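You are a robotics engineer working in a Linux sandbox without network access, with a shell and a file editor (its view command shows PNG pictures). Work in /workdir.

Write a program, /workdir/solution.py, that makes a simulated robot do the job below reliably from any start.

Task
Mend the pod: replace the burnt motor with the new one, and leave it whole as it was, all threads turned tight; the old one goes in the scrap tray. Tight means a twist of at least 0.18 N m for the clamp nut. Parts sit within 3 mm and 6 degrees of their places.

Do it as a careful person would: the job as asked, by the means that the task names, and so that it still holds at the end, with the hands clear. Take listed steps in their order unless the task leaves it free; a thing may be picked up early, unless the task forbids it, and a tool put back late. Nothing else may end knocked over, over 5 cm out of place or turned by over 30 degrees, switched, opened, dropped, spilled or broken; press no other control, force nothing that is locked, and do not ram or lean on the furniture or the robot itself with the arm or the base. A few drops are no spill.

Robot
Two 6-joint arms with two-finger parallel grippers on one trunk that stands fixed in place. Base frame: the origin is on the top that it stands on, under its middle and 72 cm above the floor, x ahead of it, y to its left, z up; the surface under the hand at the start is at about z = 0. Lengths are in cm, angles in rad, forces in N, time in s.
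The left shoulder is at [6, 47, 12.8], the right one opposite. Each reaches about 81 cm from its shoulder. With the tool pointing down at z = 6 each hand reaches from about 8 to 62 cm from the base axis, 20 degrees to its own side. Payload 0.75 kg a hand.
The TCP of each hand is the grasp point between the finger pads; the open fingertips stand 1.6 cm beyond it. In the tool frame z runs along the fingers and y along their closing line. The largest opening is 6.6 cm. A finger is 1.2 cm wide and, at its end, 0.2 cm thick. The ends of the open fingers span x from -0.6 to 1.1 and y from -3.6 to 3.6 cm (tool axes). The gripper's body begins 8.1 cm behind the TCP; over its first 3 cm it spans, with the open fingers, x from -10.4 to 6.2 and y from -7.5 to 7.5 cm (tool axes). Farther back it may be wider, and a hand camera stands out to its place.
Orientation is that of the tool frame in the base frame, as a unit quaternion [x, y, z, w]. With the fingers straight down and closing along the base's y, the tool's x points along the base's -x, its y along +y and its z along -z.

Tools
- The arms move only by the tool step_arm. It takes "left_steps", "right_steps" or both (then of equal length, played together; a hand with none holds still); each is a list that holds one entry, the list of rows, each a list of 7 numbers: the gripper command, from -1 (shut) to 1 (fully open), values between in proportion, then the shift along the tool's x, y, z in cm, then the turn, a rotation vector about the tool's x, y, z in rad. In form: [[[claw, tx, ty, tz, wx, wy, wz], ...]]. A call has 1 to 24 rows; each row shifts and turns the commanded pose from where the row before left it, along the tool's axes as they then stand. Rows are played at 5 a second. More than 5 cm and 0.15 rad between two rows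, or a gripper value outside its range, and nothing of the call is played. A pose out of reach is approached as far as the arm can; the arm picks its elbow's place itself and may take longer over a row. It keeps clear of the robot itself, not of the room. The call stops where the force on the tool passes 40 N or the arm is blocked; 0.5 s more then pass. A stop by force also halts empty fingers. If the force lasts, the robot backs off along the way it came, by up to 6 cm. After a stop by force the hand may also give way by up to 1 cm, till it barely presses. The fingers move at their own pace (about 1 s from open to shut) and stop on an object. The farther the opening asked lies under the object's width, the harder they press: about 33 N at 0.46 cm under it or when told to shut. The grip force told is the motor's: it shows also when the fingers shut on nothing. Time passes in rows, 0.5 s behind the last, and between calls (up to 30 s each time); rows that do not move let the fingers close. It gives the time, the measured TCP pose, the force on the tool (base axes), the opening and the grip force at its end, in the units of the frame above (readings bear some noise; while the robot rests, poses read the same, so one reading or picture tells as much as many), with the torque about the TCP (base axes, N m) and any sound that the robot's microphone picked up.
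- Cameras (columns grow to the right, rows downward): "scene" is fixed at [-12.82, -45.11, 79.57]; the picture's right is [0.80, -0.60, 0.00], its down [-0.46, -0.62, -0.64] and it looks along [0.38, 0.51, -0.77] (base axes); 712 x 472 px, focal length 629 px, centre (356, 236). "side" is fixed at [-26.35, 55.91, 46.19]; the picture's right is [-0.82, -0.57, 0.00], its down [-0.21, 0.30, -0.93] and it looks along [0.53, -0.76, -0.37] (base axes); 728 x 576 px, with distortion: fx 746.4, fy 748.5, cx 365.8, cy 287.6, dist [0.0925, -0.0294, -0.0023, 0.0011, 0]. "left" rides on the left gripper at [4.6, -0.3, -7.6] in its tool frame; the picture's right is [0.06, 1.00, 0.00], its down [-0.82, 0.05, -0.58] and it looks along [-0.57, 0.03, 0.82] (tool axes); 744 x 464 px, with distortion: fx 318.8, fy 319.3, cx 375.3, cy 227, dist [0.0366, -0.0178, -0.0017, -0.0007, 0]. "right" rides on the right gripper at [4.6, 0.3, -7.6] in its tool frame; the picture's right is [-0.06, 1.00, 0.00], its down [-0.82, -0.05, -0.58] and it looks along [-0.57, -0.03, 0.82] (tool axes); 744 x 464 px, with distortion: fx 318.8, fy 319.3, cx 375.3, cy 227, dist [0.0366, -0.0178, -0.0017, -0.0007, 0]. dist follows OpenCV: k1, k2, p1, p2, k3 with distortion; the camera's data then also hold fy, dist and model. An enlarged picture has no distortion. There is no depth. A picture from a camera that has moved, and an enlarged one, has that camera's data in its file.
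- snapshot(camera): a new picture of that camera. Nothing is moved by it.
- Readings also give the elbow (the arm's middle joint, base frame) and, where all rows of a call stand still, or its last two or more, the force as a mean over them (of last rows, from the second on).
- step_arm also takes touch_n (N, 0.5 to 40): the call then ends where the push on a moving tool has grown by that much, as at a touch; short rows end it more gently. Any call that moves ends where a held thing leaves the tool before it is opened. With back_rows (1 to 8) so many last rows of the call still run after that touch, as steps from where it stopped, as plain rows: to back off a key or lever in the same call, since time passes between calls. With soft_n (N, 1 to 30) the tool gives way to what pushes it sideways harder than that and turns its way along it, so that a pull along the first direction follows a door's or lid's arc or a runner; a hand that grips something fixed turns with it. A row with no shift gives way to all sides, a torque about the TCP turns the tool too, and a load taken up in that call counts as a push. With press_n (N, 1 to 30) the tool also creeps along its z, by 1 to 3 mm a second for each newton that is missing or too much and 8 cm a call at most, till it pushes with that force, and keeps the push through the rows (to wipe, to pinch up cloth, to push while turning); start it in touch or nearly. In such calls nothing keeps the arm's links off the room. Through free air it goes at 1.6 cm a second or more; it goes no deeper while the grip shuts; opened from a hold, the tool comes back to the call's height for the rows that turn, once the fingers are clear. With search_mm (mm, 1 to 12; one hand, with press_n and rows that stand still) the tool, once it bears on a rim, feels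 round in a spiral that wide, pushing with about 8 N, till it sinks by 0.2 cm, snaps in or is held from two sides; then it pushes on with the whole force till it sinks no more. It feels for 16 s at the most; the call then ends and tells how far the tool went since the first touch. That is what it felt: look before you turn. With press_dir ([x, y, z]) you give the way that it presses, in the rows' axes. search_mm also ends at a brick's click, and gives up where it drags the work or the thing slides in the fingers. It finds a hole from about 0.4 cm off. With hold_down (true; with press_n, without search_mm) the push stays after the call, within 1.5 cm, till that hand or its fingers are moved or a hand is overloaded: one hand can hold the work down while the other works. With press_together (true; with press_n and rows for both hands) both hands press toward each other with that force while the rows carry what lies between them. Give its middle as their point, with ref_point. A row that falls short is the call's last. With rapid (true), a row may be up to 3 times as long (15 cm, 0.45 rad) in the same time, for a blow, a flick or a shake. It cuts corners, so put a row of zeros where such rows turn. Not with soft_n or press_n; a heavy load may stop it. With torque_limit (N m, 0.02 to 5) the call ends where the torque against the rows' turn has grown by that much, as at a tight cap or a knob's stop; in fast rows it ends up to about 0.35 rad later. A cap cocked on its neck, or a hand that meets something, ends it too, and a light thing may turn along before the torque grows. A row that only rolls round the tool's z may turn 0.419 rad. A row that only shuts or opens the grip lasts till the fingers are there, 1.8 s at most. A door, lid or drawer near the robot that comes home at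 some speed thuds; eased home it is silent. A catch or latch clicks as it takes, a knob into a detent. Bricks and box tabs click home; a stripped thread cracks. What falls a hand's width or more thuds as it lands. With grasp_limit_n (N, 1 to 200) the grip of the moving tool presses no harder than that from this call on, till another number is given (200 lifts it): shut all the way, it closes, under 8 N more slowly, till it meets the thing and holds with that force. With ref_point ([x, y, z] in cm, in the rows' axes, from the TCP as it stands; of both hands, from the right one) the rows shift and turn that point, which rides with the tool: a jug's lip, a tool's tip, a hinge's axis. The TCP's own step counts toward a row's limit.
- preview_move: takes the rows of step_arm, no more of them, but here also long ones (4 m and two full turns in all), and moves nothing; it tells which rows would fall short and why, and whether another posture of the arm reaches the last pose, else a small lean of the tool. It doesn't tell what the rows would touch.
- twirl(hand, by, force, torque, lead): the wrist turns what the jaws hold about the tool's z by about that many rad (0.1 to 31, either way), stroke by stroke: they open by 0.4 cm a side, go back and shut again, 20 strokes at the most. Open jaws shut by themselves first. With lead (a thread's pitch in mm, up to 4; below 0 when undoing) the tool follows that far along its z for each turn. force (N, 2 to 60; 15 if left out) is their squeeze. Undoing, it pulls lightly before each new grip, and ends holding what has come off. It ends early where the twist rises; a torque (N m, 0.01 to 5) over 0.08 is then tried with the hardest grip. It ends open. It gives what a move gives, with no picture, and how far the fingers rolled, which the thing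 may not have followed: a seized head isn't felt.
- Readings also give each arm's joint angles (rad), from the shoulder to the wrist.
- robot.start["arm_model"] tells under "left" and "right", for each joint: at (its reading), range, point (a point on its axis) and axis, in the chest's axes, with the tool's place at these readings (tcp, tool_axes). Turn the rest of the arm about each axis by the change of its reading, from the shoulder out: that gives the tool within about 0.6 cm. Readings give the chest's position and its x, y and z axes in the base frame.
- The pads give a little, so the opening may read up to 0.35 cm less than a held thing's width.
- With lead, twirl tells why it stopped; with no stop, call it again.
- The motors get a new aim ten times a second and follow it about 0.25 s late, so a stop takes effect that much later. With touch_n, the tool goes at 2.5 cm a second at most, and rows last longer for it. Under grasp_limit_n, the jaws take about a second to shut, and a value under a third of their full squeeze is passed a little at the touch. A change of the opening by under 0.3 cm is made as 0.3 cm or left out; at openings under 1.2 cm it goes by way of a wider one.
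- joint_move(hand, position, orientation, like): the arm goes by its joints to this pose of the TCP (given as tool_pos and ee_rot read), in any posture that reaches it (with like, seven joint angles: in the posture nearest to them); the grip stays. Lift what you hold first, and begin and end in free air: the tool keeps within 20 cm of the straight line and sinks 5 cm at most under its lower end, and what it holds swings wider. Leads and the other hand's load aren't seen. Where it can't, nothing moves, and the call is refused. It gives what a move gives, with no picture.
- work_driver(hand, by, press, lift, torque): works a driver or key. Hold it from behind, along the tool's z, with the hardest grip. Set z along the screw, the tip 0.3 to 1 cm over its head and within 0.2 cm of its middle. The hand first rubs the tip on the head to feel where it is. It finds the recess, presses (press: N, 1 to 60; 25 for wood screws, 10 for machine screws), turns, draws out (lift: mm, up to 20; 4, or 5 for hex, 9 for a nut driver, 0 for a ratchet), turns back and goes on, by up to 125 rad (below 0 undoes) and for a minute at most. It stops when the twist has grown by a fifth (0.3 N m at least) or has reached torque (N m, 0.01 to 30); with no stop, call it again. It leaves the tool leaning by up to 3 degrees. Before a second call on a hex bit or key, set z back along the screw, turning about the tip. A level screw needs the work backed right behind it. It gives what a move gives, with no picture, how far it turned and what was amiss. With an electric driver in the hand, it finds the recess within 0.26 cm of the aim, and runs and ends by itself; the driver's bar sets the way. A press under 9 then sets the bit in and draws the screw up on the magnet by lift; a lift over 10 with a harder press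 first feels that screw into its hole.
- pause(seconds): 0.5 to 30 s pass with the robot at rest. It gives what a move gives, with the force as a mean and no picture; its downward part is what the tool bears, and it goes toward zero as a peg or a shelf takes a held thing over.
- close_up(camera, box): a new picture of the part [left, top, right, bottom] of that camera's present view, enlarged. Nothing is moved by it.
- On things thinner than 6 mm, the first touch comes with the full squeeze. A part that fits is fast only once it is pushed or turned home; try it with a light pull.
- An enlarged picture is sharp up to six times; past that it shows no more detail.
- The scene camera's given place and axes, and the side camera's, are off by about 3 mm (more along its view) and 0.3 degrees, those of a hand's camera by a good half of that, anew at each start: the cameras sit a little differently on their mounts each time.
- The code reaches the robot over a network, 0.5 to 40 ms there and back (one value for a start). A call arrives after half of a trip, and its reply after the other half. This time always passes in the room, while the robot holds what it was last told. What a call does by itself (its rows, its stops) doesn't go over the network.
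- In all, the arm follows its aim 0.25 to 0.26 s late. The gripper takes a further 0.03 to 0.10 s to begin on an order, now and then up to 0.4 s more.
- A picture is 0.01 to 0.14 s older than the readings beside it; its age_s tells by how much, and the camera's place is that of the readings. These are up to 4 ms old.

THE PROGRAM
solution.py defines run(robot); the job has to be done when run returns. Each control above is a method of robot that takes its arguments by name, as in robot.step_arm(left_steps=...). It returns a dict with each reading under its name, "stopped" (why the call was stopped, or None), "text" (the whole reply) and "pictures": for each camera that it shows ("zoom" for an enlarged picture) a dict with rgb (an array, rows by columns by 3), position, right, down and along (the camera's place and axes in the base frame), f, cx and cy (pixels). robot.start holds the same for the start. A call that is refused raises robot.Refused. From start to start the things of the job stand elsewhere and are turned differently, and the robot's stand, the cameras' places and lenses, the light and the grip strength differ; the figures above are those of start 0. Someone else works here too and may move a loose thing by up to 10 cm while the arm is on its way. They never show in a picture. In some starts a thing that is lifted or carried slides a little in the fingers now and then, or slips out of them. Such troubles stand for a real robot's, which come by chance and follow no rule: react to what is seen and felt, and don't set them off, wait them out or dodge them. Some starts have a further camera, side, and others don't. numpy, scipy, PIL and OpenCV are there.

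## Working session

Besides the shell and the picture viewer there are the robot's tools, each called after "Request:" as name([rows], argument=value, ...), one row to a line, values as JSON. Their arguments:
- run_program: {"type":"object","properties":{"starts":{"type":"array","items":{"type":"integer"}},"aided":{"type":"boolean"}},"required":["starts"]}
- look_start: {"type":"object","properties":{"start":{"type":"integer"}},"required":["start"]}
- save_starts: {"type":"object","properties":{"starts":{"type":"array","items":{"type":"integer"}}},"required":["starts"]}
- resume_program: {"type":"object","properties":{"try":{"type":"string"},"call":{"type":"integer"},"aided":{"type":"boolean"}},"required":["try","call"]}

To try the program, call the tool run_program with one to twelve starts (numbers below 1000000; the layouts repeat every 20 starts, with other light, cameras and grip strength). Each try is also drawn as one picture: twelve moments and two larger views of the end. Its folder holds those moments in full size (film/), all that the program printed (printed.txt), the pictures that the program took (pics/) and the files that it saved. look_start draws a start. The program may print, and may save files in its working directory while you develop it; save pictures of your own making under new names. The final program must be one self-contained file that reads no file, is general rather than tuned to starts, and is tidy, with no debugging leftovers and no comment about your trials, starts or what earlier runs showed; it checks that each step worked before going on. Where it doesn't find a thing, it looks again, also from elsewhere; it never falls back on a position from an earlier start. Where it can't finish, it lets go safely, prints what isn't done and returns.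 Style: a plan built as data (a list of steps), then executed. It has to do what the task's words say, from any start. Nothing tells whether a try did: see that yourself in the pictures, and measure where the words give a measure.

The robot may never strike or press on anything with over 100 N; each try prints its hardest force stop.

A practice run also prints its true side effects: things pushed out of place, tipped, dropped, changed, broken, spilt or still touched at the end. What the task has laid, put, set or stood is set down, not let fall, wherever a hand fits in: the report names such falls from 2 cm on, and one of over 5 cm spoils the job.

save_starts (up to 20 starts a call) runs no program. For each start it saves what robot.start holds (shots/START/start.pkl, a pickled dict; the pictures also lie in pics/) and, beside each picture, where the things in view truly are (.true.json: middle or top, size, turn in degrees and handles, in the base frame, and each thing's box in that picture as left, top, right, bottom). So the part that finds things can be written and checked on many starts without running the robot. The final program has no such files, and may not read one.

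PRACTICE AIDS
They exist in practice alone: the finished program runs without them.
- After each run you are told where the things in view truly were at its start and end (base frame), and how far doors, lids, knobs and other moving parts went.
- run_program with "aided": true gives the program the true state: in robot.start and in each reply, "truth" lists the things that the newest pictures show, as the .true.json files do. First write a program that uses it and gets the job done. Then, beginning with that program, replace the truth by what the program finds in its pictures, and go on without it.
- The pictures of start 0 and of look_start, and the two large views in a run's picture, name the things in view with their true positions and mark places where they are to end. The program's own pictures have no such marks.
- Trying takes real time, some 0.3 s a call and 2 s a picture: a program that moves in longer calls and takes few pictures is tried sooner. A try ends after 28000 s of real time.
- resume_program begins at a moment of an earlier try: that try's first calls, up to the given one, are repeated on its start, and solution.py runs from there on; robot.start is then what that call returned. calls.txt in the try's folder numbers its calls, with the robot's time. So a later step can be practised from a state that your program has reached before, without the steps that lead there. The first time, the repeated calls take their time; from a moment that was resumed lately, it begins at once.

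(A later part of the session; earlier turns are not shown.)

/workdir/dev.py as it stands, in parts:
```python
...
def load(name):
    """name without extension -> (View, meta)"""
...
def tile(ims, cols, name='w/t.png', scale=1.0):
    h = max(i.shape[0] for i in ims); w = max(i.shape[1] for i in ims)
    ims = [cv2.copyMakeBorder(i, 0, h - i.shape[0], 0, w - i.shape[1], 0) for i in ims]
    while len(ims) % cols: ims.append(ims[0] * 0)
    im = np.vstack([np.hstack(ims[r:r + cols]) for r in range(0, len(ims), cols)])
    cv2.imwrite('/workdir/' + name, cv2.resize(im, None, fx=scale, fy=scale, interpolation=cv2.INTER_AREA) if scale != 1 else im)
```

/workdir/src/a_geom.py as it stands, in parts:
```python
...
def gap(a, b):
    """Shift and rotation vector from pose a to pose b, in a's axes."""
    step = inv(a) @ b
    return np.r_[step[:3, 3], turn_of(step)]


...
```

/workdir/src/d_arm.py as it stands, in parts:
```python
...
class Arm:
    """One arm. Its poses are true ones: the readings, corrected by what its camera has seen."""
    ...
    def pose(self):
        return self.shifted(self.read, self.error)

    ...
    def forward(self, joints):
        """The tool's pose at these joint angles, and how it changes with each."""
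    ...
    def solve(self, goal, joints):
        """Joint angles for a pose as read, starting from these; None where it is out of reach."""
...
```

```bash
cd /workdir && cat > w/an3.py <<'E'
exec(open('dev.py').read()); exec(open('src/d_arm.py').read())
class R: pass
for st in (0,1):
    r=R(); r.start=pickle.load(open('shots/%d/start.pkl'%st,'rb')); a=Arm(r,'right')
    out=pickle.load(open('runs/014_start%d/arm.pkl'%st,'rb'))
    L=[];TAU=[];Q=[];QC=[]
    for o in out:
        qc=a.solve(o['cmd'],o['q']); qr=a.solve(o['read'],o['q']); J=a.forward(qr)[1]
        tau=J[:3].T@o['F']/100+J[3:].T@o['T']
        L.append((qc-qr)*1e3); TAU.append(tau); Q.append(qr); QC.append(qc)
    L,TAU,Q,QC=map(np.array,(L,TAU,Q,QC))
    pickle.dump((L,TAU,Q,QC,[o['n'] for o in out]),open('w/arm%d.pkl'%st,'wb'))
    for sl in (slice(3,110),slice(114,None)):
        for j in range(6):
            k,c=np.polyfit(L[sl,j],TAU[sl,j],1); res=TAU[sl,j]-k*L[sl,j]-c
            print(st,j,'k %.1f Nm/rad'%(k*1e3),'c %.2f'%c,'res %.3f'%res.std(),'tau sd %.3f'%TAU[sl,j].std(),'corr %.2f'%np.corrcoef(L[sl,j],TAU[sl,j])[0,1],'lag pct',np.percentile(L[sl,j],[2,15,50,85,98]).round(1))
    if st==0:
        im=np.full((1200,1700,3),255,np.uint8)
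        for j in range(6):
            y0=100+200*j; cv2.line(im,(0,y0),(1700,y0),(200,200,200))
            sc=[8,2,4,5,5,5][j]
            for arr,col in (((QC[3:110,j]-QC[3,j])*1e3,(0,0,255)),((Q[3:110,j]-QC[3,j])*1e3,(255,0,0))):
                pts=np.c_[np.arange(len(arr))*12,y0-arr*sc*.4].astype(np.int32); cv2.polylines(im,[pts],False,col,1,cv2.LINE_AA)
            for l,t in zip(L[3:110,j],TAU[3:110,j]): cv2.circle(im,(int(1500+l*sc*2),int(y0-t/TAU[3:110,j].std()*30)),2,(0,0,0),-1)
        cv2.imwrite('w/t.png',im)
E
python3 w/an3.py
```

```text
0 0 k -8.3 Nm/rad c -0.07 res 0.230 tau sd 0.233 corr -0.14 lag pct [-13.9 -11.1  -6.8  -2.5   1.4]
0 1 k -7.7 Nm/rad c 0.12 res 0.458 tau sd 0.468 corr -0.21 lag pct [-16.9  -8.1   7.1  19.7  26.4]
0 2 k -30.6 Nm/rad c -0.68 res 0.901 tau sd 0.947 corr -0.31 lag pct [-38.4 -31.3 -21.8 -11.8  -2.1]
0 3 k -4.1 Nm/rad c 0.03 res 0.102 tau sd 0.103 corr -0.13 lag pct [ 2.3  4.9  8.3 11.7 15.3]
0 4 k -23.8 Nm/rad c 0.11 res 0.564 tau sd 0.578 corr -0.22 lag pct [-3.1  0.9  6.9 12.5 16.9]
0 5 k -0.6 Nm/rad c -0.00 res 0.024 tau sd 0.024 corr -0.11 lag pct [-17.8 -14.9  -9.6  -5.2   0.4]
0 0 k -5.5 Nm/rad c -0.14 res 0.165 tau sd 0.167 corr -0.17 lag pct [-34.4 -31.3 -25.4 -19.  -16.9]
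0 1 k -14.3 Nm/rad c 0.37 res 0.285 tau sd 0.313 corr -0.41 lag pct [ 2.7  7.4 18.9 27.8 32.3]
0 2 k -60.8 Nm/rad c -0.71 res 0.619 tau sd 0.763 corr -0.58 lag pct [-24.6 -20.6 -13.5  -3.2   1.8]
0 3 k -2.8 Nm/rad c 0.03 res 0.120 tau sd 0.120 corr -0.08 lag pct [ 0.1  4.4  7.9 11.2 13.8]
0 4 k 0.2 Nm/rad c -0.04 res 0.375 tau sd 0.375 corr 0.00 lag pct [-17.3 -12.6  -5.5   2.1   6.4]
0 5 k -0.3 Nm/rad c -0.01 res 0.023 tau sd 0.023 corr -0.08 lag pct [-42.1 -36.7 -29.  -21.6 -16.7]
1 0 k -6.3 Nm/rad c -0.03 res 0.243 tau sd 0.244 corr -0.10 lag pct [-15.2 -12.5  -8.8  -4.    0. ]
1 1 k -10.4 Nm/rad c 0.13 res 0.513 tau sd 0.534 corr -0.28 lag pct [-19.9  -9.6   8.3  23.8  31.1]
1 2 k -49.0 Nm/rad c -1.19 res 0.944 tau sd 1.046 corr -0.43 lag pct [-37.6 -32.9 -23.7 -13.5  -3.9]
1 3 k -5.7 Nm/rad c 0.06 res 0.112 tau sd 0.114 corr -0.17 lag pct [ 2.4  4.8  8.2 11.7 15.6]
1 4 k -21.7 Nm/rad c 0.10 res 0.641 tau sd 0.650 corr -0.17 lag pct [-1.5  2.1  7.6 12.4 17.5]
1 5 k -0.0 Nm/rad c 0.00 res 0.023 tau sd 0.023 corr -0.00 lag pct [-20.  -14.9 -10.4  -5.6  -2.7]
1 0 k -3.0 Nm/rad c -0.05 res 0.145 tau sd 0.145 corr -0.10 lag pct [-30.5 -28.2 -23.1 -16.5 -12.9]
1 1 k -16.7 Nm/rad c 0.42 res 0.286 tau sd 0.340 corr -0.54 lag pct [-1.1  3.9 15.1 29.2 35.5]
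1 2 k -62.8 Nm/rad c -0.78 res 0.588 tau sd 0.753 corr -0.62 lag pct [-25.7 -20.9 -14.2  -3.6   0.8]
1 3 k -2.3 Nm/rad c 0.02 res 0.104 tau sd 0.104 corr -0.07 lag pct [ 1.7  3.5  7.  10.6 14.1]
1 4 k 1.0 Nm/rad c -0.06 res 0.414 tau sd 0.414 corr 0.01 lag pct [-15.9 -10.6  -4.1   2.8   7.4]
1 5 k 0.0 Nm/rad c -0.00 res 0.022 tau sd 0.022 corr 0.01 lag pct [-36.8 -31.1 -24.9 -17.9 -14.5]
```

View /workdir/w/t.png

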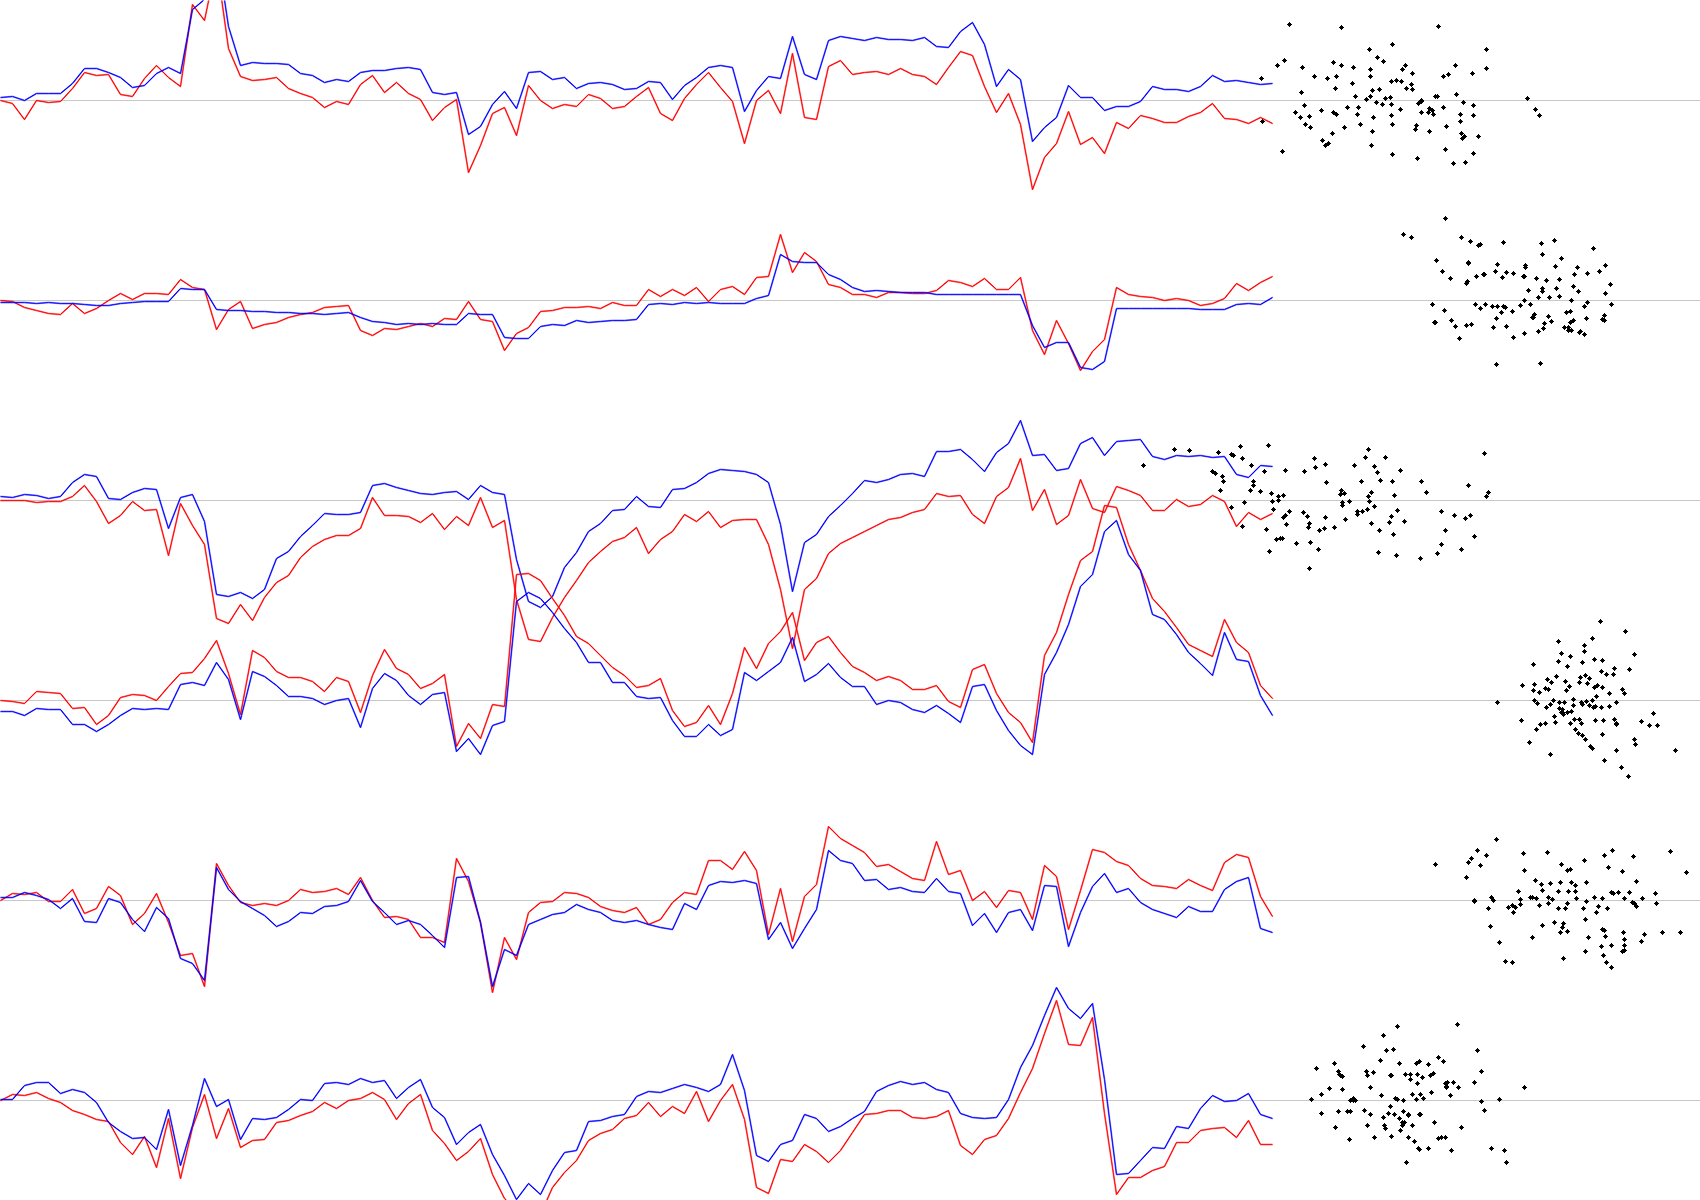

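```bash
cd /workdir && cat > w/an4.py <<'E'
exec(open('dev.py').read()); exec(open('src/d_arm.py').read())
class R: pass
D=[]
for st in (0,1):
    D.append(pickle.load(open('w/arm%d.pkl'%st,'rb')))
L0,T0,Q0,QC0,n=D[0]; L1,T1,Q1,QC1,_=D[1]
np.set_printoptions(precision=1,suppress=True,linewidth=220)
for k in range(1,45):
    print(k,n[k],'dcmd',(QC0[k]-QC0[k-1])*1e3,'dq',(Q0[k]-Q0[k-1])*1e3,'lag',L0[k],'lag1',L1[k])
E
python3 w/an4.py
```

```text
1 2 dcmd [ 0.7  3.3  0.9 -3.6  2.5  1.2] dq [ 1.   3.4 -2.4 -3.5 -7.3 -0.5] lag [ 4.6  4.5  4.6  1.3 -1.2  3. ] lag1 [-0.2  8.8 -0.1  4.  -1.7 -0.1]
2 9 dcmd [-1.2  1.7  0.8  1.6 -0.4  1.3] dq [ 3.7 -0.1  6.2 -1.8 -7.   4. ] lag [-0.4  6.3 -0.8  4.6  5.4  0.3] lag1 [-0.6  7.8  1.   4.6 -2.4 -3.9]
3 12 dcmd [-1.4 -1.7 -1.7  2.1 -0.3 -1.3] dq [-0.9  1.3 -0.5  0.8  6.4 -1. ] lag [-0.8  3.4 -1.9  5.9 -1.3 -0. ] lag1 [-3.   4.1 -1.3  7.6  2.7 -6.4]
4 5 dcmd [-1.2 -1.7 -0.  -0.8  3.3  2.6] dq [ 0.1  0.3 -0.5  0.   0.1  0.1] lag [-2.1  1.4 -1.5  5.1  1.8  2.5] lag1 [-3.8  1.2 -0.8  6.   4.  -3.3]
5 6 dcmd [-4.8 -7.9 -0.5 -1.  -0.4 -0.1] dq [-1.  -0.6  1.9 -1.8  2.2  7.2] lag [-5.9 -5.9 -3.9  5.9 -0.9 -4.9] lag1 [-7.2 -4.4 -5.4  4.   2.7 -4. ]
6 15 dcmd [ 5.8 -3.2 -1.   6.1  0.9  1.1] dq [ 2.1 -0.8 -0.6  3.6 -1.3  1.6] lag [-2.2 -8.3 -4.3  8.3  1.4 -5.4] lag1 [-2.  -7.7 -5.2 11.   0.8 -5.6]
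7 2 dcmd [-0.6 -4.7  0.8 -0.6 -4.5 -2.9] dq [-0.1  1.2 -1.8 -0.9 -2.1  0. ] lag [ -2.7 -14.3  -1.7   8.6  -1.1  -8.3] lag1 [ -3.  -12.5  -3.7   6.8  -1.8  -6.2]
8 9 dcmd [ 0.4 -0.9 -0.1 -0.5 -0.1 -1.8] dq [ 0.1 -1.3  1.3  0.  -4.4 -5.9] lag [ -2.5 -13.9  -3.1   8.2   3.2  -4.2] lag1 [ -3.4 -12.   -5.9   7.3   1.4  -5. ]
9 12 dcmd [ 4.  13.7  2.9 -7.5  6.  -4.2] dq [ 3.2  0.5  8.9 -7.3  5.   2.3] lag [ -1.7  -0.6  -9.1   7.9   4.2 -10.7] lag1 [-4.   2.5 -7.3  7.9  8.2 -9. ]
10 5 dcmd [  4.9 -12.6   7.3   0.7 -11.9  -1.8] dq [  4.6  -2.    4.9   0.  -11.8  -1.4] lag [ -1.3 -11.2  -6.8   8.6   4.2 -11.1] lag1 [ -3.4 -11.9  -5.4   5.9   4.4  -6.8]
11 6 dcmd [ -1.    6.1 -10.1  -8.6   2.7  -2.7] dq [ 0.  -0.3 -1.3 -3.6 -0.3 -5.5] lag [ -2.3  -4.8 -15.7   3.6   7.2  -8.4] lag1 [ -4.3  -3.3 -14.9   5.4   1.3 -10.6]
12 15 dcmd [  0.3  10.7 -13.7   4.6  10.8  -0.8] dq [ -1.2  -0.5 -14.1   3.6  11.9  -9.8] lag [ -0.8   6.4 -15.3   4.6   6.    0.7] lag1 [ -2.7   7.1 -26.1   5.5  14.3  -9.3]
13 2 dcmd [ -6.1   8.5   5.    9.   -4.6 -10.6] dq [-1.6  2.5 -0.4  4.5 -2.1 -4.2] lag [-5.3 12.3 -9.9  9.1  3.5 -5.7] lag1 [ -5.3  14.6 -18.9   8.2   7.7  -5.6]
14 9 dcmd [ -0.6  -7.6   8.4   1.3 -14.5  -6. ] dq [-3.2  1.4  4.3  3.6 -8.3 -3.7] lag [-2.8  3.3 -5.7  6.8 -2.6 -8. ] lag1 [-2.6  6.8 -9.7  4.8  5.8 -5.6]
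15 12 dcmd [ 5.5  7.4 -5.2 -0.6  5.9  9.1] dq [ 0.5  0.5  2.9 -0.9 -6.1  0.6] lag [  2.2  10.2 -13.8   7.1   9.4   0.5] lag1 [  0.4  14.3 -16.6   5.2  11.6  -1. ]
16 5 dcmd [  4.3   0.9   0.4  -2.6   9.8 -15.5] dq [ 4.   0.4 -0.9  0.7 12.1 -6.1] lag [  2.5  10.6 -12.5   3.8   7.1  -9. ] lag1 [  3.4  13.9 -13.9   1.   10.6  -3.6]
17 6 dcmd [ -3.9  -1.4 -28.8   7.1 -14.7  24.6] dq [  1.8   0.2 -24.4  -0.6  -5.3  19.9] lag [ -3.2   9.  -16.8  11.5  -2.3  -4.3] lag1 [ -1.2  11.8 -23.    6.9   1.1   2.4]
18 15 dcmd [ -2.9  18.   32.5   6.7 -16.5 -30.2] dq [ -1.9  16.   19.4  12.7 -20.  -27.9] lag [-4.2 11.  -3.7  5.5  1.2 -6.6] lag1 [ -4.1  20.7 -16.7   6.3  11.6  -8.5]
19 2 dcmd [ 25.9  -9.  -14.1   0.4   1.2  25.5] dq [19.9 -1.1  1.7  0.8 -2.6 19.7] lag [  1.7   3.1 -19.5   5.    5.   -0.9] lag1 [ -0.7  11.  -16.6   5.1   3.2  -7.4]
20 9 dcmd [ -5.1  -3.5 -11.8   7.1 -16.7  16.5] dq [  3.3   0.2 -16.9  -1.3  -8.6  23.6] lag [ -6.7  -0.7 -14.4  13.5  -3.1  -7.9] lag1 [ -6.5   6.5 -18.9   7.1   2.4  -2.6]
21 12 dcmd [ 18.3 -48.9 -46.2   8.8  61.8 -21.8] dq [ 16.6 -25.6 -45.6  11.3  56.7 -13.7] lag [ -5.1 -24.  -14.9  10.9   2.  -16. ] lag1 [  0.1 -25.6 -19.7   6.2   8.3 -10.2]
22 5 dcmd [-27.   24.3  -2.8 -16.6 -11.3  14.7] dq [-25.3  -0.5  -1.3  -8.5 -11.4   3.4] lag [ -6.7   0.7 -16.5   2.9   2.1  -4.7] lag1 [ -7.4  -1.8 -16.4   6.5   1.7  -3.7]
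23 6 dcmd [ -8.9  10.1  11.7 -20.4  -8.5 -19.3] dq [-12.1  -0.2   2.4 -19.7  -5.8 -20.2] lag [-3.5 11.  -7.3  2.2 -0.6 -3.8] lag1 [ -5.5   8.4 -11.1   2.4   5.8  -5.8]
24 15 dcmd [ -1.  -34.   -9.9  32.1  -1.2   3.4] dq [ 1.  -0.8 -3.7 24.  -3.4 10.5] lag [ -5.5 -22.1 -13.5  10.3   1.5 -11. ] lag1 [ -7.3 -24.7 -16.2  13.    1.4  -9.1]
25 2 dcmd [ 0.2  4.8 14.4 -3.8  1.   0.6] dq [-0.4 -1.   5.7 -2.7 -3.9 -0.2] lag [ -4.9 -16.3  -4.8   9.2   6.3 -10.2] lag1 [ -7.3 -18.8  -6.4   9.3   5.9  -8.6]
26 9 dcmd [ 0.8  3.2  9.2 -6.7 -1.1  8.3] dq [ 0.2 -1.  19.6 -4.6 -5.2  0.6] lag [ -4.4 -12.1 -15.2   7.1  10.4  -2.6] lag1 [ -5.5 -14.3 -15.    1.8   9.6  -5.1]
27 12 dcmd [-3.4  5.6  4.3 -2.9  2.7  1.4] dq [-0.4 -0.5  4.2 -5.5  2.5  4.2] lag [ -7.3  -6.1 -15.    9.8  10.5  -5.4] lag1 [ -8.4  -6.8 -13.6   9.    7.1  -8.4]
28 5 dcmd [-1.6  4.7 11.4 -0.4  5.2  2.4] dq [-2.9 -0.4  9.3 -0.1  4.6  5.1] lag [ -6.1  -0.9 -12.9   9.5  11.2  -8.2] lag1 [ -9.4  -2.7 -13.9   8.6  11.3  -9.3]
29 6 dcmd [-1.2  2.4  7.  -1.9 -1.5  1.8] dq [-0.6 -0.3  7.4 -0.9 -0.8 -0.5] lag [ -6.7   1.7 -13.3   8.5  10.5  -5.9] lag1 [ -8.4  -0.2 -11.3   7.6   3.3  -5.4]
30 15 dcmd [-3.1  5.7  4.2 -5.1  0.7  4.6] dq [-2.2 -0.7  6.9 -2.8  3.6  8.2] lag [ -7.7   8.2 -16.1   6.2   7.6  -9.4] lag1 [ -8.2   6.5 -14.3   9.8   9.3  -8.4]
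31 2 dcmd [ 1.8  1.9  2.3  7.2  1.2 -3.2] dq [ 0.9  0.5 -0.1  1.8  0.5  0.7] lag [ -6.8   9.5 -13.6  11.6   8.3 -13.3] lag1 [ -7.7   8.1 -13.1  13.4   5.7 -14.4]
32 9 dcmd [-1.1  1.2  0.1 -1.8 -2.8  4.1] dq [-0.7  1.1 -0.3  0.9  1.9 -0.8] lag [ -7.2   9.7 -13.2   8.9   3.7  -8.3] lag1 [ -7.8   9.2 -13.8   9.8   3.   -9.1]
33 12 dcmd [  6.5 -31.9   4.8 -15.5   8.4   1.2] dq [  2.8  -6.1   1.6 -14.5  10.8   2.6] lag [ -3.5 -16.1 -10.    7.9   1.3  -9.7] lag1 [ -4.  -20.  -11.3   5.2   2.9  -9.9]
34 5 dcmd [  2.7  -5.8  18.8  18.2 -11.5   2.7] dq [  0.8  -4.9  16.6  19.8 -10.8  -1.6] lag [ -1.7 -17.   -7.8   6.2   0.5  -5.3] lag1 [ -4.  -14.8 -16.3  11.7   5.1 -10.4]
35 6 dcmd [ -5.2   7.9 -10.9  13.3  -8.4  -3.4] dq [-0.1 -1.2  1.1  7.2 -5.4  0.9] lag [ -6.8  -7.9 -19.8  12.3  -2.5  -9.7] lag1 [ -8.8  -6.8 -24.8  10.5   0.5 -11.4]
36 15 dcmd [  2.9  -1.2  -0.1  -9.8   0.3 -10.1] dq [ 0.6 -1.8 -2.6 -3.5 -6.2 -9. ] lag [ -4.4  -7.3 -17.3   6.    4.  -10.8] lag1 [ -8.   -6.5 -18.1  11.5   2.2 -13.1]
37 2 dcmd [-3.3  4.3 -0.9 -2.6 -1.1  8.1] dq [ 0.3  0.8 -1.9 -7.3  2.   5.3] lag [ -8.1  -3.8 -16.3  10.6   0.9  -8. ] lag1 [-11.8  -1.7 -18.9  10.7   1.5 -11.8]
38 9 dcmd [-2.   4.3 -3.5 -7.  -9.1  4.5] dq [-0.5 -1.2 -1.6 -4.6 -1.7  4.1] lag [ -9.6   1.7 -18.2   8.2  -6.4  -7.7] lag1 [ -9.2   2.9 -20.4   3.7   3.6  -6.6]
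39 12 dcmd [ -6.5  -3.9   5.8   2.2   0.  -17.7] dq [ -7.3   1.5  -0.4   4.9  -5.5 -14. ] lag [ -8.7  -3.6 -12.    5.5  -0.9 -11.4] lag1 [-10.3  -2.1 -11.9   6.4   0.2 -11.1]
40 5 dcmd [  4.2   9.  -10.2   4.8  -2.5  -6.7] dq [-0.7 -1.2  0.8  1.1 -5.9 -4.8] lag [ -3.9   6.5 -23.    9.3   2.5 -13.2] lag1 [ -8.3   8.3 -22.4  11.2   0.9 -15.9]
41 6 dcmd [  2.3  -1.3   7.9 -36.3  41.9  -8.5] dq [  0.8  -0.9   0.6 -29.2  34.8 -13.5] lag [ -2.4   6.1 -15.7   2.2   9.6  -8.2] lag1 [ -6.    7.  -16.4   4.   10.3 -12.1]
42 15 dcmd [-22.7  22.9  -5.4  11.5 -11.6   4.6] dq [-13.3  13.6  -4.6   6.1   0.8   6. ] lag [-11.8  15.4 -16.5   7.6  -2.8  -9.7] lag1 [-10.8  21.9 -20.7  11.    1.2  -7.2]
43 2 dcmd [  8.6 -22.7  17.4  -7.5 -20.4   6.5] dq [  2.6  -0.2   8.2  -7.9 -23.3   3.9] lag [-5.9 -7.  -7.3  7.9 -0.  -7.1] lag1 [ -1.6   0.2 -11.1   2.4  -1.7  -6.1]
44 9 dcmd [  9.9  -2.6 -18.4  16.9 -35.1 -18. ] dq [  6.9   0.1  -3.9  14.4 -31.7 -15. ] lag [ -2.9  -9.7 -21.8  10.4  -3.4 -10.2] lag1 [ -5.3  -1.9 -22.8   8.6  -2.2 -12.3]
```

View /workdir/w/t.png

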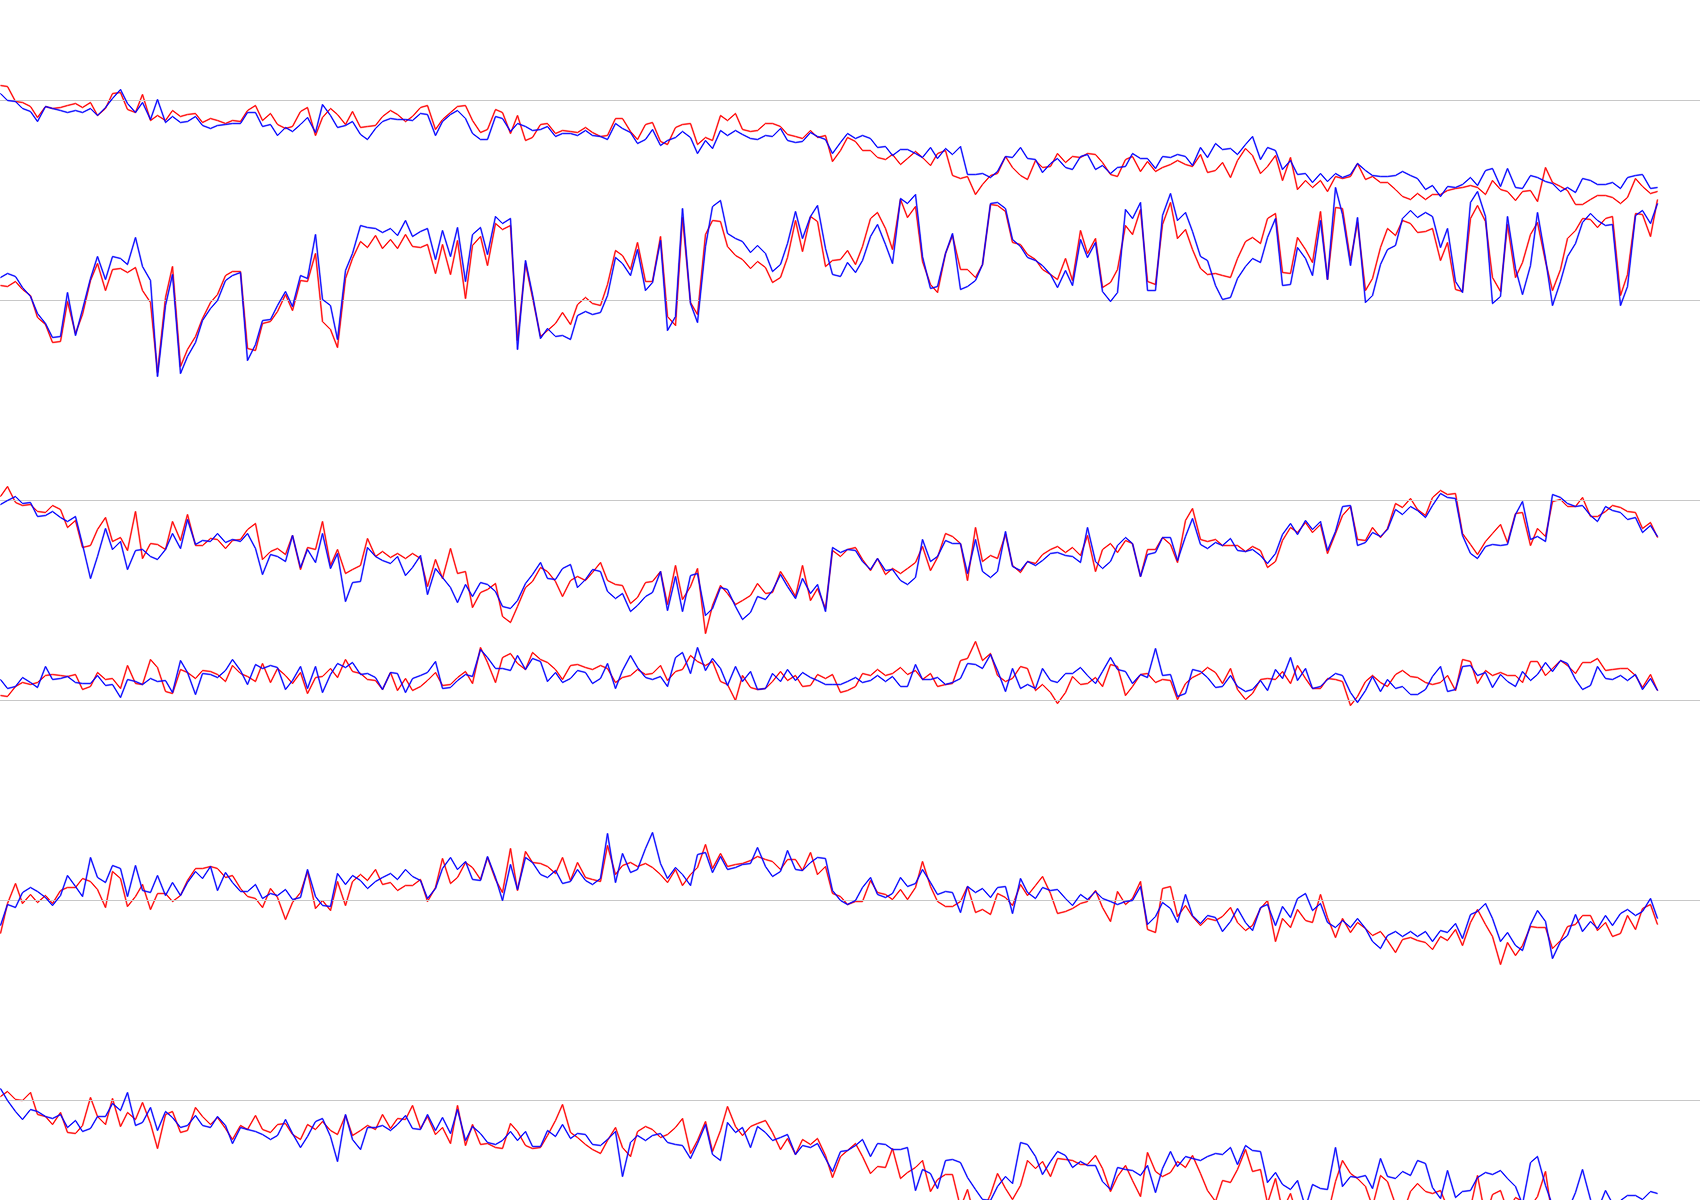

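```bash
cd /workdir && cat > w/an6.py <<'E'
exec(open('dev.py').read()); exec(open('src/d_arm.py').read())
class R: pass
np.set_printoptions(precision=2,suppress=True,linewidth=220)
im=np.full((1200,1700,3),255,np.uint8)
for st in (0,1):
  r=R(); r.start=pickle.load(open('shots/%d/start.pkl'%st,'rb')); a=Arm(r,'right')
  out=pickle.load(open('runs/014_start%d/arm.pkl'%st,'rb'))
  L,T,Q,QC,n=pickle.load(open('w/arm%d.pkl'%st,'rb'))
  for b,(k0,k1) in enumerate(((1,111),(112,222))):
    cmd=out[k0-1]['cmd'].copy(); LL=[]; C=[]
    for k in range(k0,k1):
        m=[2,6,12][(k-k0)%3]; qs=[QC[k-1]+(QC[k]-QC[k-1])*i/m for i in range(m+1)]
        for u,v in zip(qs,qs[1:]):
            row=gap(a.forward(u)[0],a.forward(v)[0]); cmd=cmd@pose(row[:3].round(2),row[3:].round(4))
        C.append(a.solve(cmd,Q[k])); LL.append((C[-1]-Q[k])*1e3)
    LL=np.array(LL); C=np.array(C); dq=np.diff(Q[k0-1:k1],axis=0)*1e3; m=np.array([[2,6,12][i%3] for i in range(110)]); still=np.arange(110)%2
    print('start',st,'block',b,'sd',LL.std(0))
    for j in range(6):
        up,dn=dq[:,j]>6,dq[:,j]<-6
        print('  j',j,'up %.1f+-%.1f dn %.1f+-%.1f band %.1f'%(LL[up,j].mean(),LL[up,j].std(),LL[dn,j].mean(),LL[dn,j].std(),(LL[up,j].mean()-LL[dn,j].mean())/2), 'resid by rows',[np.round(np.std(np.r_[LL[up&(m==mm),j]-LL[up,j].mean(),LL[dn&(m==mm),j]-LL[dn,j].mean()]),1) for mm in (2,6,12)],'still',[np.round(np.mean(np.r_[LL[up&(still==mm),j]-LL[up,j].mean(),-LL[dn&(still==mm),j]+LL[dn,j].mean()]),1) for mm in (0,1)])
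        x0=200+400*(2*st+b); y0=100+200*j
        for d,l in zip(dq[:,j],LL[:,j]-LL[:,j].mean()): cv2.circle(im,(int(x0+np.clip(d,-45,45)*4),int(y0-l*(4 if j==1 else 8))),2,(0,0,0),-1)
    W=np.array([np.r_[o['F'],o['T']] for o in out[k0:k1]])
    for j in range(6):
        A=np.c_[W,np.ones(len(W))]; c=np.linalg.lstsq(A,LL[:,j],rcond=None)[0]; print('     lag from wrench',j,c,'res %.1f'%(LL[:,j]-A@c).std())
cv2.imwrite('w/t.png',im)
E
python3 w/an6.py
```

```text
start 0 block 0 sd [ 2.85 11.17  4.89  3.59  4.5   4.11]
  j 0 up 0.8+-2.1 dn -4.6+-2.4 band 2.7 resid by rows [np.float64(2.6), np.float64(2.3), np.float64(1.7)] still [np.float64(0.2), np.float64(-0.2)]
  j 1 up 3.9+-1.7 dn -29.9+-2.2 band 16.9 resid by rows [np.float64(0.7), np.float64(0.7), np.float64(2.1)] still [np.float64(-0.1), np.float64(0.1)]
  j 2 up 5.9+-4.0 dn -1.8+-2.3 band 3.8 resid by rows [np.float64(3.2), np.float64(2.6), np.float64(3.8)] still [np.float64(-0.1), np.float64(0.1)]
  j 3 up 10.4+-2.7 dn 7.1+-3.5 band 1.6 resid by rows [np.float64(3.3), np.float64(3.4), np.float64(2.3)] still [np.float64(0.5), np.float64(-0.4)]
  j 4 up -0.3+-3.5 dn -4.1+-5.0 band 1.9 resid by rows [np.float64(3.6), np.float64(4.3), np.float64(4.7)] still [np.float64(0.1), np.float64(-0.1)]
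  j 5 up -2.8+-3.5 dn -5.8+-3.8 band 1.5 resid by rows [np.float64(4.1), np.float64(3.2), np.float64(3.7)] still [np.float64(1.6), np.float64(-1.1)]
     lag from wrench 0 [ 1.06 -0.59  0.06  0.54  9.96 -0.43 -1.87] res 2.7
     lag from wrench 1 [-1.41 -3.9   6.95  8.13 -1.46 55.22 -6.8 ] res 5.0
     lag from wrench 2 [ -0.09   0.7    1.89  10.13 -10.07 -22.12   3.1 ] res 3.6
     lag from wrench 3 [ -0.14   0.33  -0.55 -12.98 -30.86  -9.64   8.29] res 3.3
     lag from wrench 4 [ 0.28  0.11  0.84 29.52  8.06 18.4  -2.6 ] res 4.0
     lag from wrench 5 [-0.08 -0.23  0.42 -1.57 10.12 27.85 -3.68] res 4.0
start 0 block 1 sd [3.13 9.03 5.28 3.41 4.26 5.39]
  j 0 up -14.4+-2.7 dn -16.7+-2.6 band 1.1 resid by rows [np.float64(3.9), np.float64(1.9), np.float64(2.4)] still [np.float64(0.1), np.float64(-0.1)]
  j 1 up 34.4+-2.8 dn 12.9+-2.6 band 10.8 resid by rows [np.float64(1.7), np.float64(3.0), np.float64(3.0)] still [np.float64(0.7), np.float64(-0.6)]
  j 2 up -17.6+-2.7 dn -29.2+-3.0 band 5.8 resid by rows [np.float64(2.2), np.float64(2.8), np.float64(3.1)] still [np.float64(0.2), np.float64(-0.1)]
  j 3 up 9.3+-2.9 dn 7.2+-2.8 band 1.0 resid by rows [np.float64(3.7), np.float64(2.3), np.float64(2.3)] still [np.float64(-0.2), np.float64(0.3)]
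  j 4 up 4.3+-3.7 dn -0.6+-3.6 band 2.4 resid by rows [np.float64(3.8), np.float64(3.0), np.float64(2.9)] still [np.float64(0.2), np.float64(-0.2)]
  j 5 up -18.0+-5.0 dn -22.4+-4.5 band 2.2 resid by rows [np.float64(4.3), np.float64(4.7), np.float64(5.1)] still [np.float64(0.1), np.float64(-0.1)]
     lag from wrench 0 [  0.66  -0.54  -0.2    5.22  10.97   1.29 -15.6 ] res 3.0
     lag from wrench 1 [ -1.95  -3.38   4.72   8.14 -12.27  28.01  26.48] res 4.4
     lag from wrench 2 [  0.37   1.     2.7    9.19 -15.26  -6.35 -22.8 ] res 2.9
     lag from wrench 3 [  0.46  -0.31  -0.   -20.53 -28.35  13.59   8.1 ] res 3.2
     lag from wrench 4 [-0.44  0.18  0.47 25.92 -6.1   6.32  1.95] res 3.7
     lag from wrench 5 [ -0.34   0.19  -0.84  11.67  20.24  31.88 -20.46] res 5.2
start 1 block 0 sd [ 2.66 13.03  5.    3.67  4.37  3.61]
  j 0 up -1.6+-2.6 dn -5.2+-1.8 band 1.8 resid by rows [np.float64(2.0), np.float64(1.8), np.float64(2.8)] still [np.float64(1.0), np.float64(-1.0)]
  j 1 up 8.9+-2.3 dn -29.6+-2.4 band 19.3 resid by rows [np.float64(1.2), np.float64(0.4), np.float64(2.7)] still [np.float64(-0.1), np.float64(0.1)]
  j 2 up 4.1+-2.9 dn -3.3+-3.9 band 3.7 resid by rows [np.float64(3.6), np.float64(3.3), np.float64(3.1)] still [np.float64(0.3), np.float64(-0.3)]
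  j 3 up 11.5+-3.5 dn 7.6+-2.7 band 1.9 resid by rows [np.float64(2.5), np.float64(3.0), np.float64(3.4)] still [np.float64(0.8), np.float64(-0.8)]
  j 4 up 0.2+-3.6 dn -2.8+-5.0 band 1.5 resid by rows [np.float64(4.6), np.float64(4.1), np.float64(4.3)] still [np.float64(0.1), np.float64(-0.1)]
  j 5 up -4.1+-2.9 dn -6.8+-2.9 band 1.3 resid by rows [np.float64(3.0), np.float64(3.4), np.float64(2.0)] still [np.float64(-0.3), np.float64(0.2)]
     lag from wrench 0 [  0.77  -0.55   0.15   9.35  13.54 -12.04  -3.41] res 2.5
     lag from wrench 1 [ -2.88  -3.19   6.99   2.91   4.24 -10.9   -5.42] res 5.5
     lag from wrench 2 [-0.06  0.75  1.61 16.4   3.04  0.51  1.04] res 3.3
     lag from wrench 3 [  0.09   0.16  -0.37 -16.48 -35.18  13.27   8.7 ] res 3.4
     lag from wrench 4 [ 0.25 -0.08  0.93 21.06 -8.36  3.78 -1.7 ] res 3.9
     lag from wrench 5 [ 0.1  -0.34  0.08  4.18 20.25  9.89 -5.08] res 3.4
start 1 block 1 sd [ 2.67 11.21  5.67  3.09  3.97  4.79]
  j 0 up -14.4+-1.9 dn -16.1+-1.6 band 0.8 resid by rows [np.float64(1.1), np.float64(1.4), np.float64(2.1)] still [np.float64(-0.5), np.float64(0.3)]
  j 1 up 36.4+-3.0 dn 8.4+-3.1 band 14.0 resid by rows [np.float64(2.4), np.float64(3.5), np.float64(2.7)] still [np.float64(1.1), np.float64(-0.8)]
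  j 2 up -16.8+-2.4 dn -28.7+-2.4 band 5.9 resid by rows [np.float64(2.0), np.float64(3.0), np.float64(1.8)] still [np.float64(-0.1), np.float64(0.1)]
  j 3 up 8.4+-2.6 dn 5.9+-2.9 band 1.2 resid by rows [np.float64(3.3), np.float64(2.3), np.float64(2.5)] still [np.float64(0.7), np.float64(-0.5)]
  j 4 up 4.4+-3.3 dn -0.3+-4.6 band 2.4 resid by rows [np.float64(3.6), np.float64(3.8), np.float64(4.1)] still [np.float64(0.0), np.float64(-0.0)]
  j 5 up -14.8+-4.2 dn -19.6+-3.6 band 2.4 resid by rows [np.float64(5.1), np.float64(3.0), np.float64(3.2)] still [np.float64(0.0), np.float64(-0.1)]
     lag from wrench 0 [  0.74  -0.6   -0.36  -6.8  -10.23  -9.23 -15.17] res 2.5
     lag from wrench 1 [-1.98 -3.82  4.95 22.15  9.82 12.22 26.08] res 4.3
     lag from wrench 2 [  0.75   0.97   2.9   17.11   0.69   4.03 -22.46] res 2.9
     lag from wrench 3 [ 0.2   0.03 -0.34 -4.98 -2.76 10.45  6.71] res 3.0
     lag from wrench 4 [ -0.66   0.3    0.1   15.08 -22.03   2.84   2.01] res 3.4
     lag from wrench 5 [ -0.58  -0.11  -0.55 -10.25 -12.91  -3.2  -17.64] res 4.6
```

View /workdir/w/t.png

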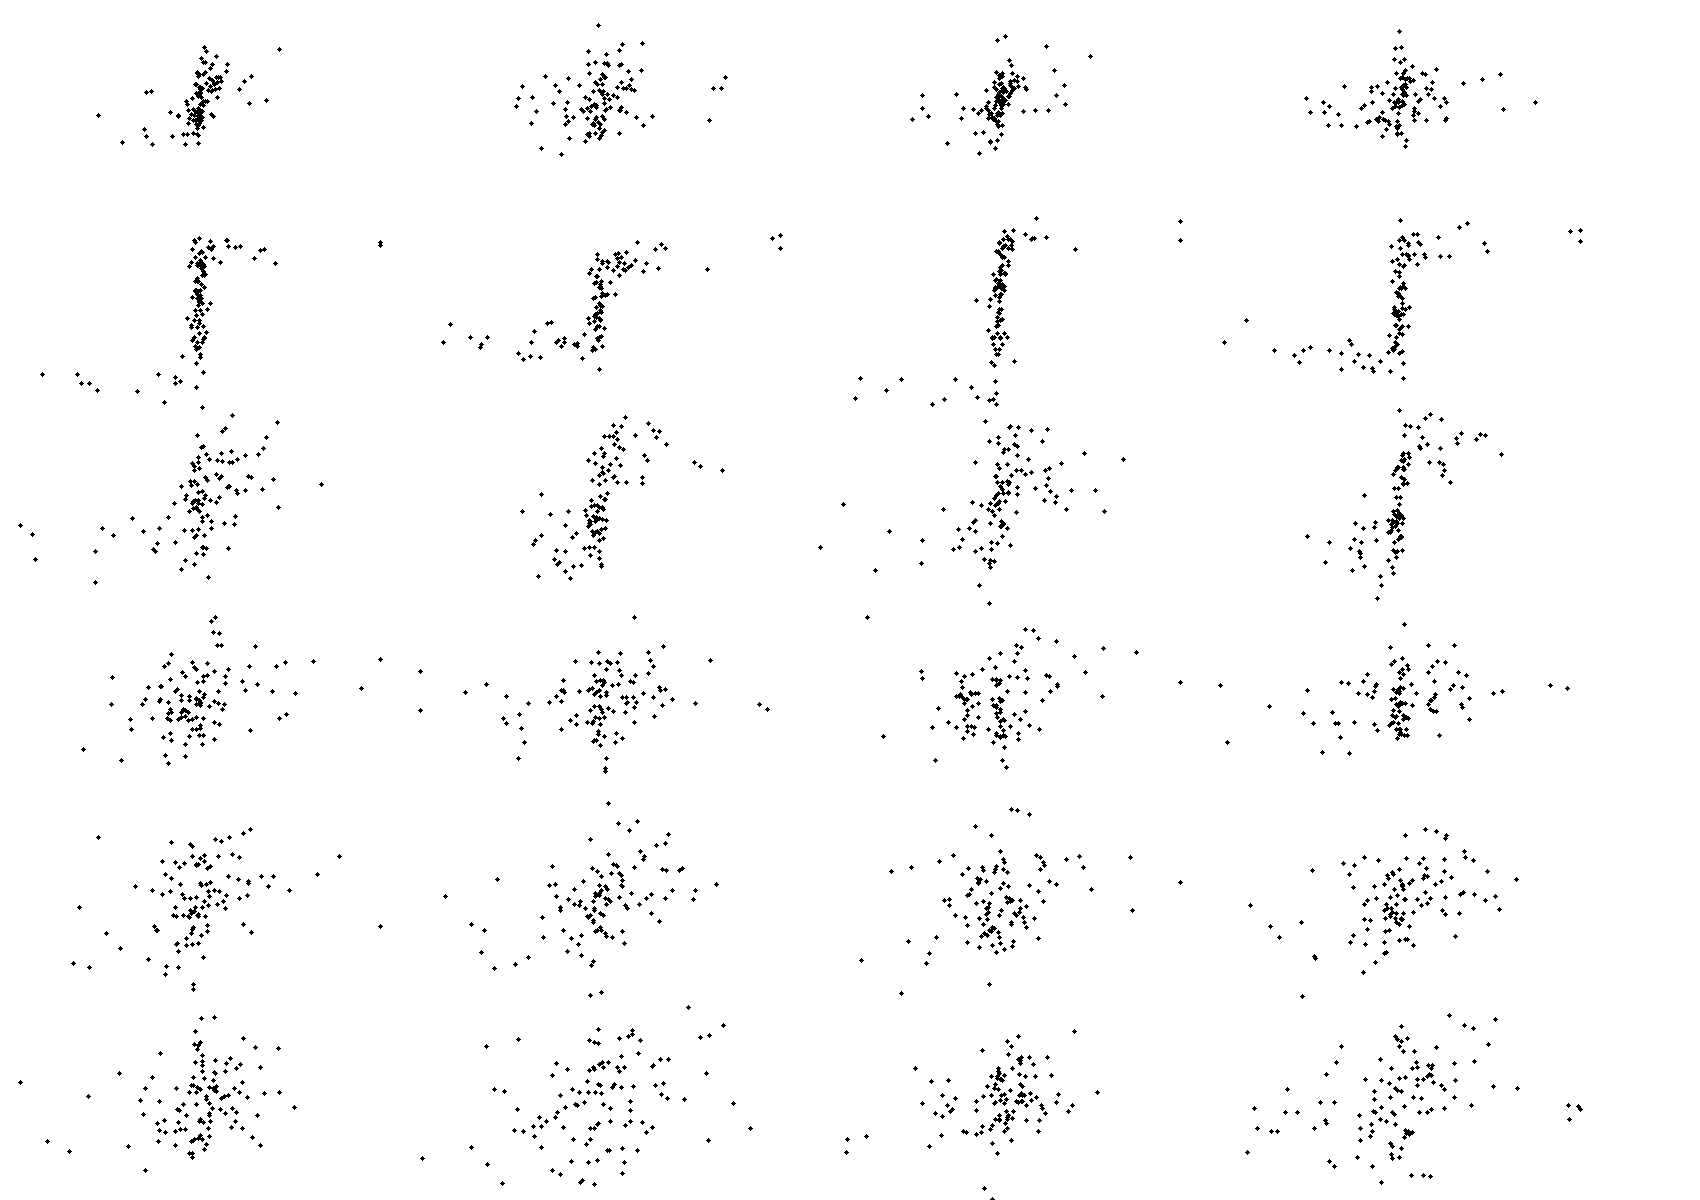

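```bash
cd /workdir && cat w/m3.py | head -60; python3 -c "
exec(open('dev.py').read())
ims=[cv2.imread('runs/013_start0/p%04d.png'%n) for n in (19,31,35,38,41,18)]
tile(ims,2)"
```

```text
exec(open('/workdir/w/ba.py').read())
Q0 = dict(c0=-2.9, c1=-2.4, c2=0.9, lx=0.75, l0=-2.0, l1=0.7, w0=1.5, w1=3.3, wr=0.42, r=1.4, gr=1.36, gf=1.07)
def can(y0, y1, r, f):
    a = np.linspace(-1, 1, 7) * np.arcsin(f / r)
    return np.array([(s * r * np.cos(t), y, r * np.sin(t)) for s in (-1, 1) for t in a for y in (y0, y1)])
def motor(p, arg=None):
    return [Solid('green', can(p['c0'], p['c1'], p['gr'], p['gf'])), Solid('steel', can(p['c1'], p['c2'], p['r'], 1.1)),
            Solid('paper', block((-p['lx'], p['lx']), (p['l0'], p['l1']), (1.1, 1.11))),
            Solid('steel', lying(turned(0, 0, [(0.4, p['c2']), (0.4, p['w0'])])), False),
            Solid('brass', lying(turned(0, 0, [(p['wr'], p['w0']), (p['wr'], p['w1'])]))),
            Solid('mat', block((-20, 20), (-20, 20), (-2, -1.1)), False)]
if __name__ == '__main__':
    obs = []; W = flat(19.9, -24.5, 3.1, np.pi / 2)
    for n, u, sl in (('006_zoom', 2.5, [.5, .5, .5, .004, .004, .004]), ('007_zoom', 2.5, [.5, .5, .5, .004, .004, .004]), ('018_right', 1, [.3, .3, .1, .03, .03, .03])):
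        v, d = load('runs/002_start0/pics/' + n); pr = inv(v.pose) @ W
        w = search(v, motor(Q0), [pr], keep=1, unit=u, reach=21)[0]
        obs.append(dict(view=v, where=w, prior=pr, slack=sl, unit=u))
    p = bundle(motor, Q0, [k for k in Q0 if k not in ('w1', 'r')], obs, (10, 8, 6, 5, 4, 3, 3, 2, 2))
    tile([draw(o['view'], [(motor(p), o['where'])], unit=1.5)[80:380, 150:550] for o in obs[:2]] + [draw(obs[2]['view'], [(motor(p), obs[2]['where'])], 2)[230:530, 550:950]], 3)
```

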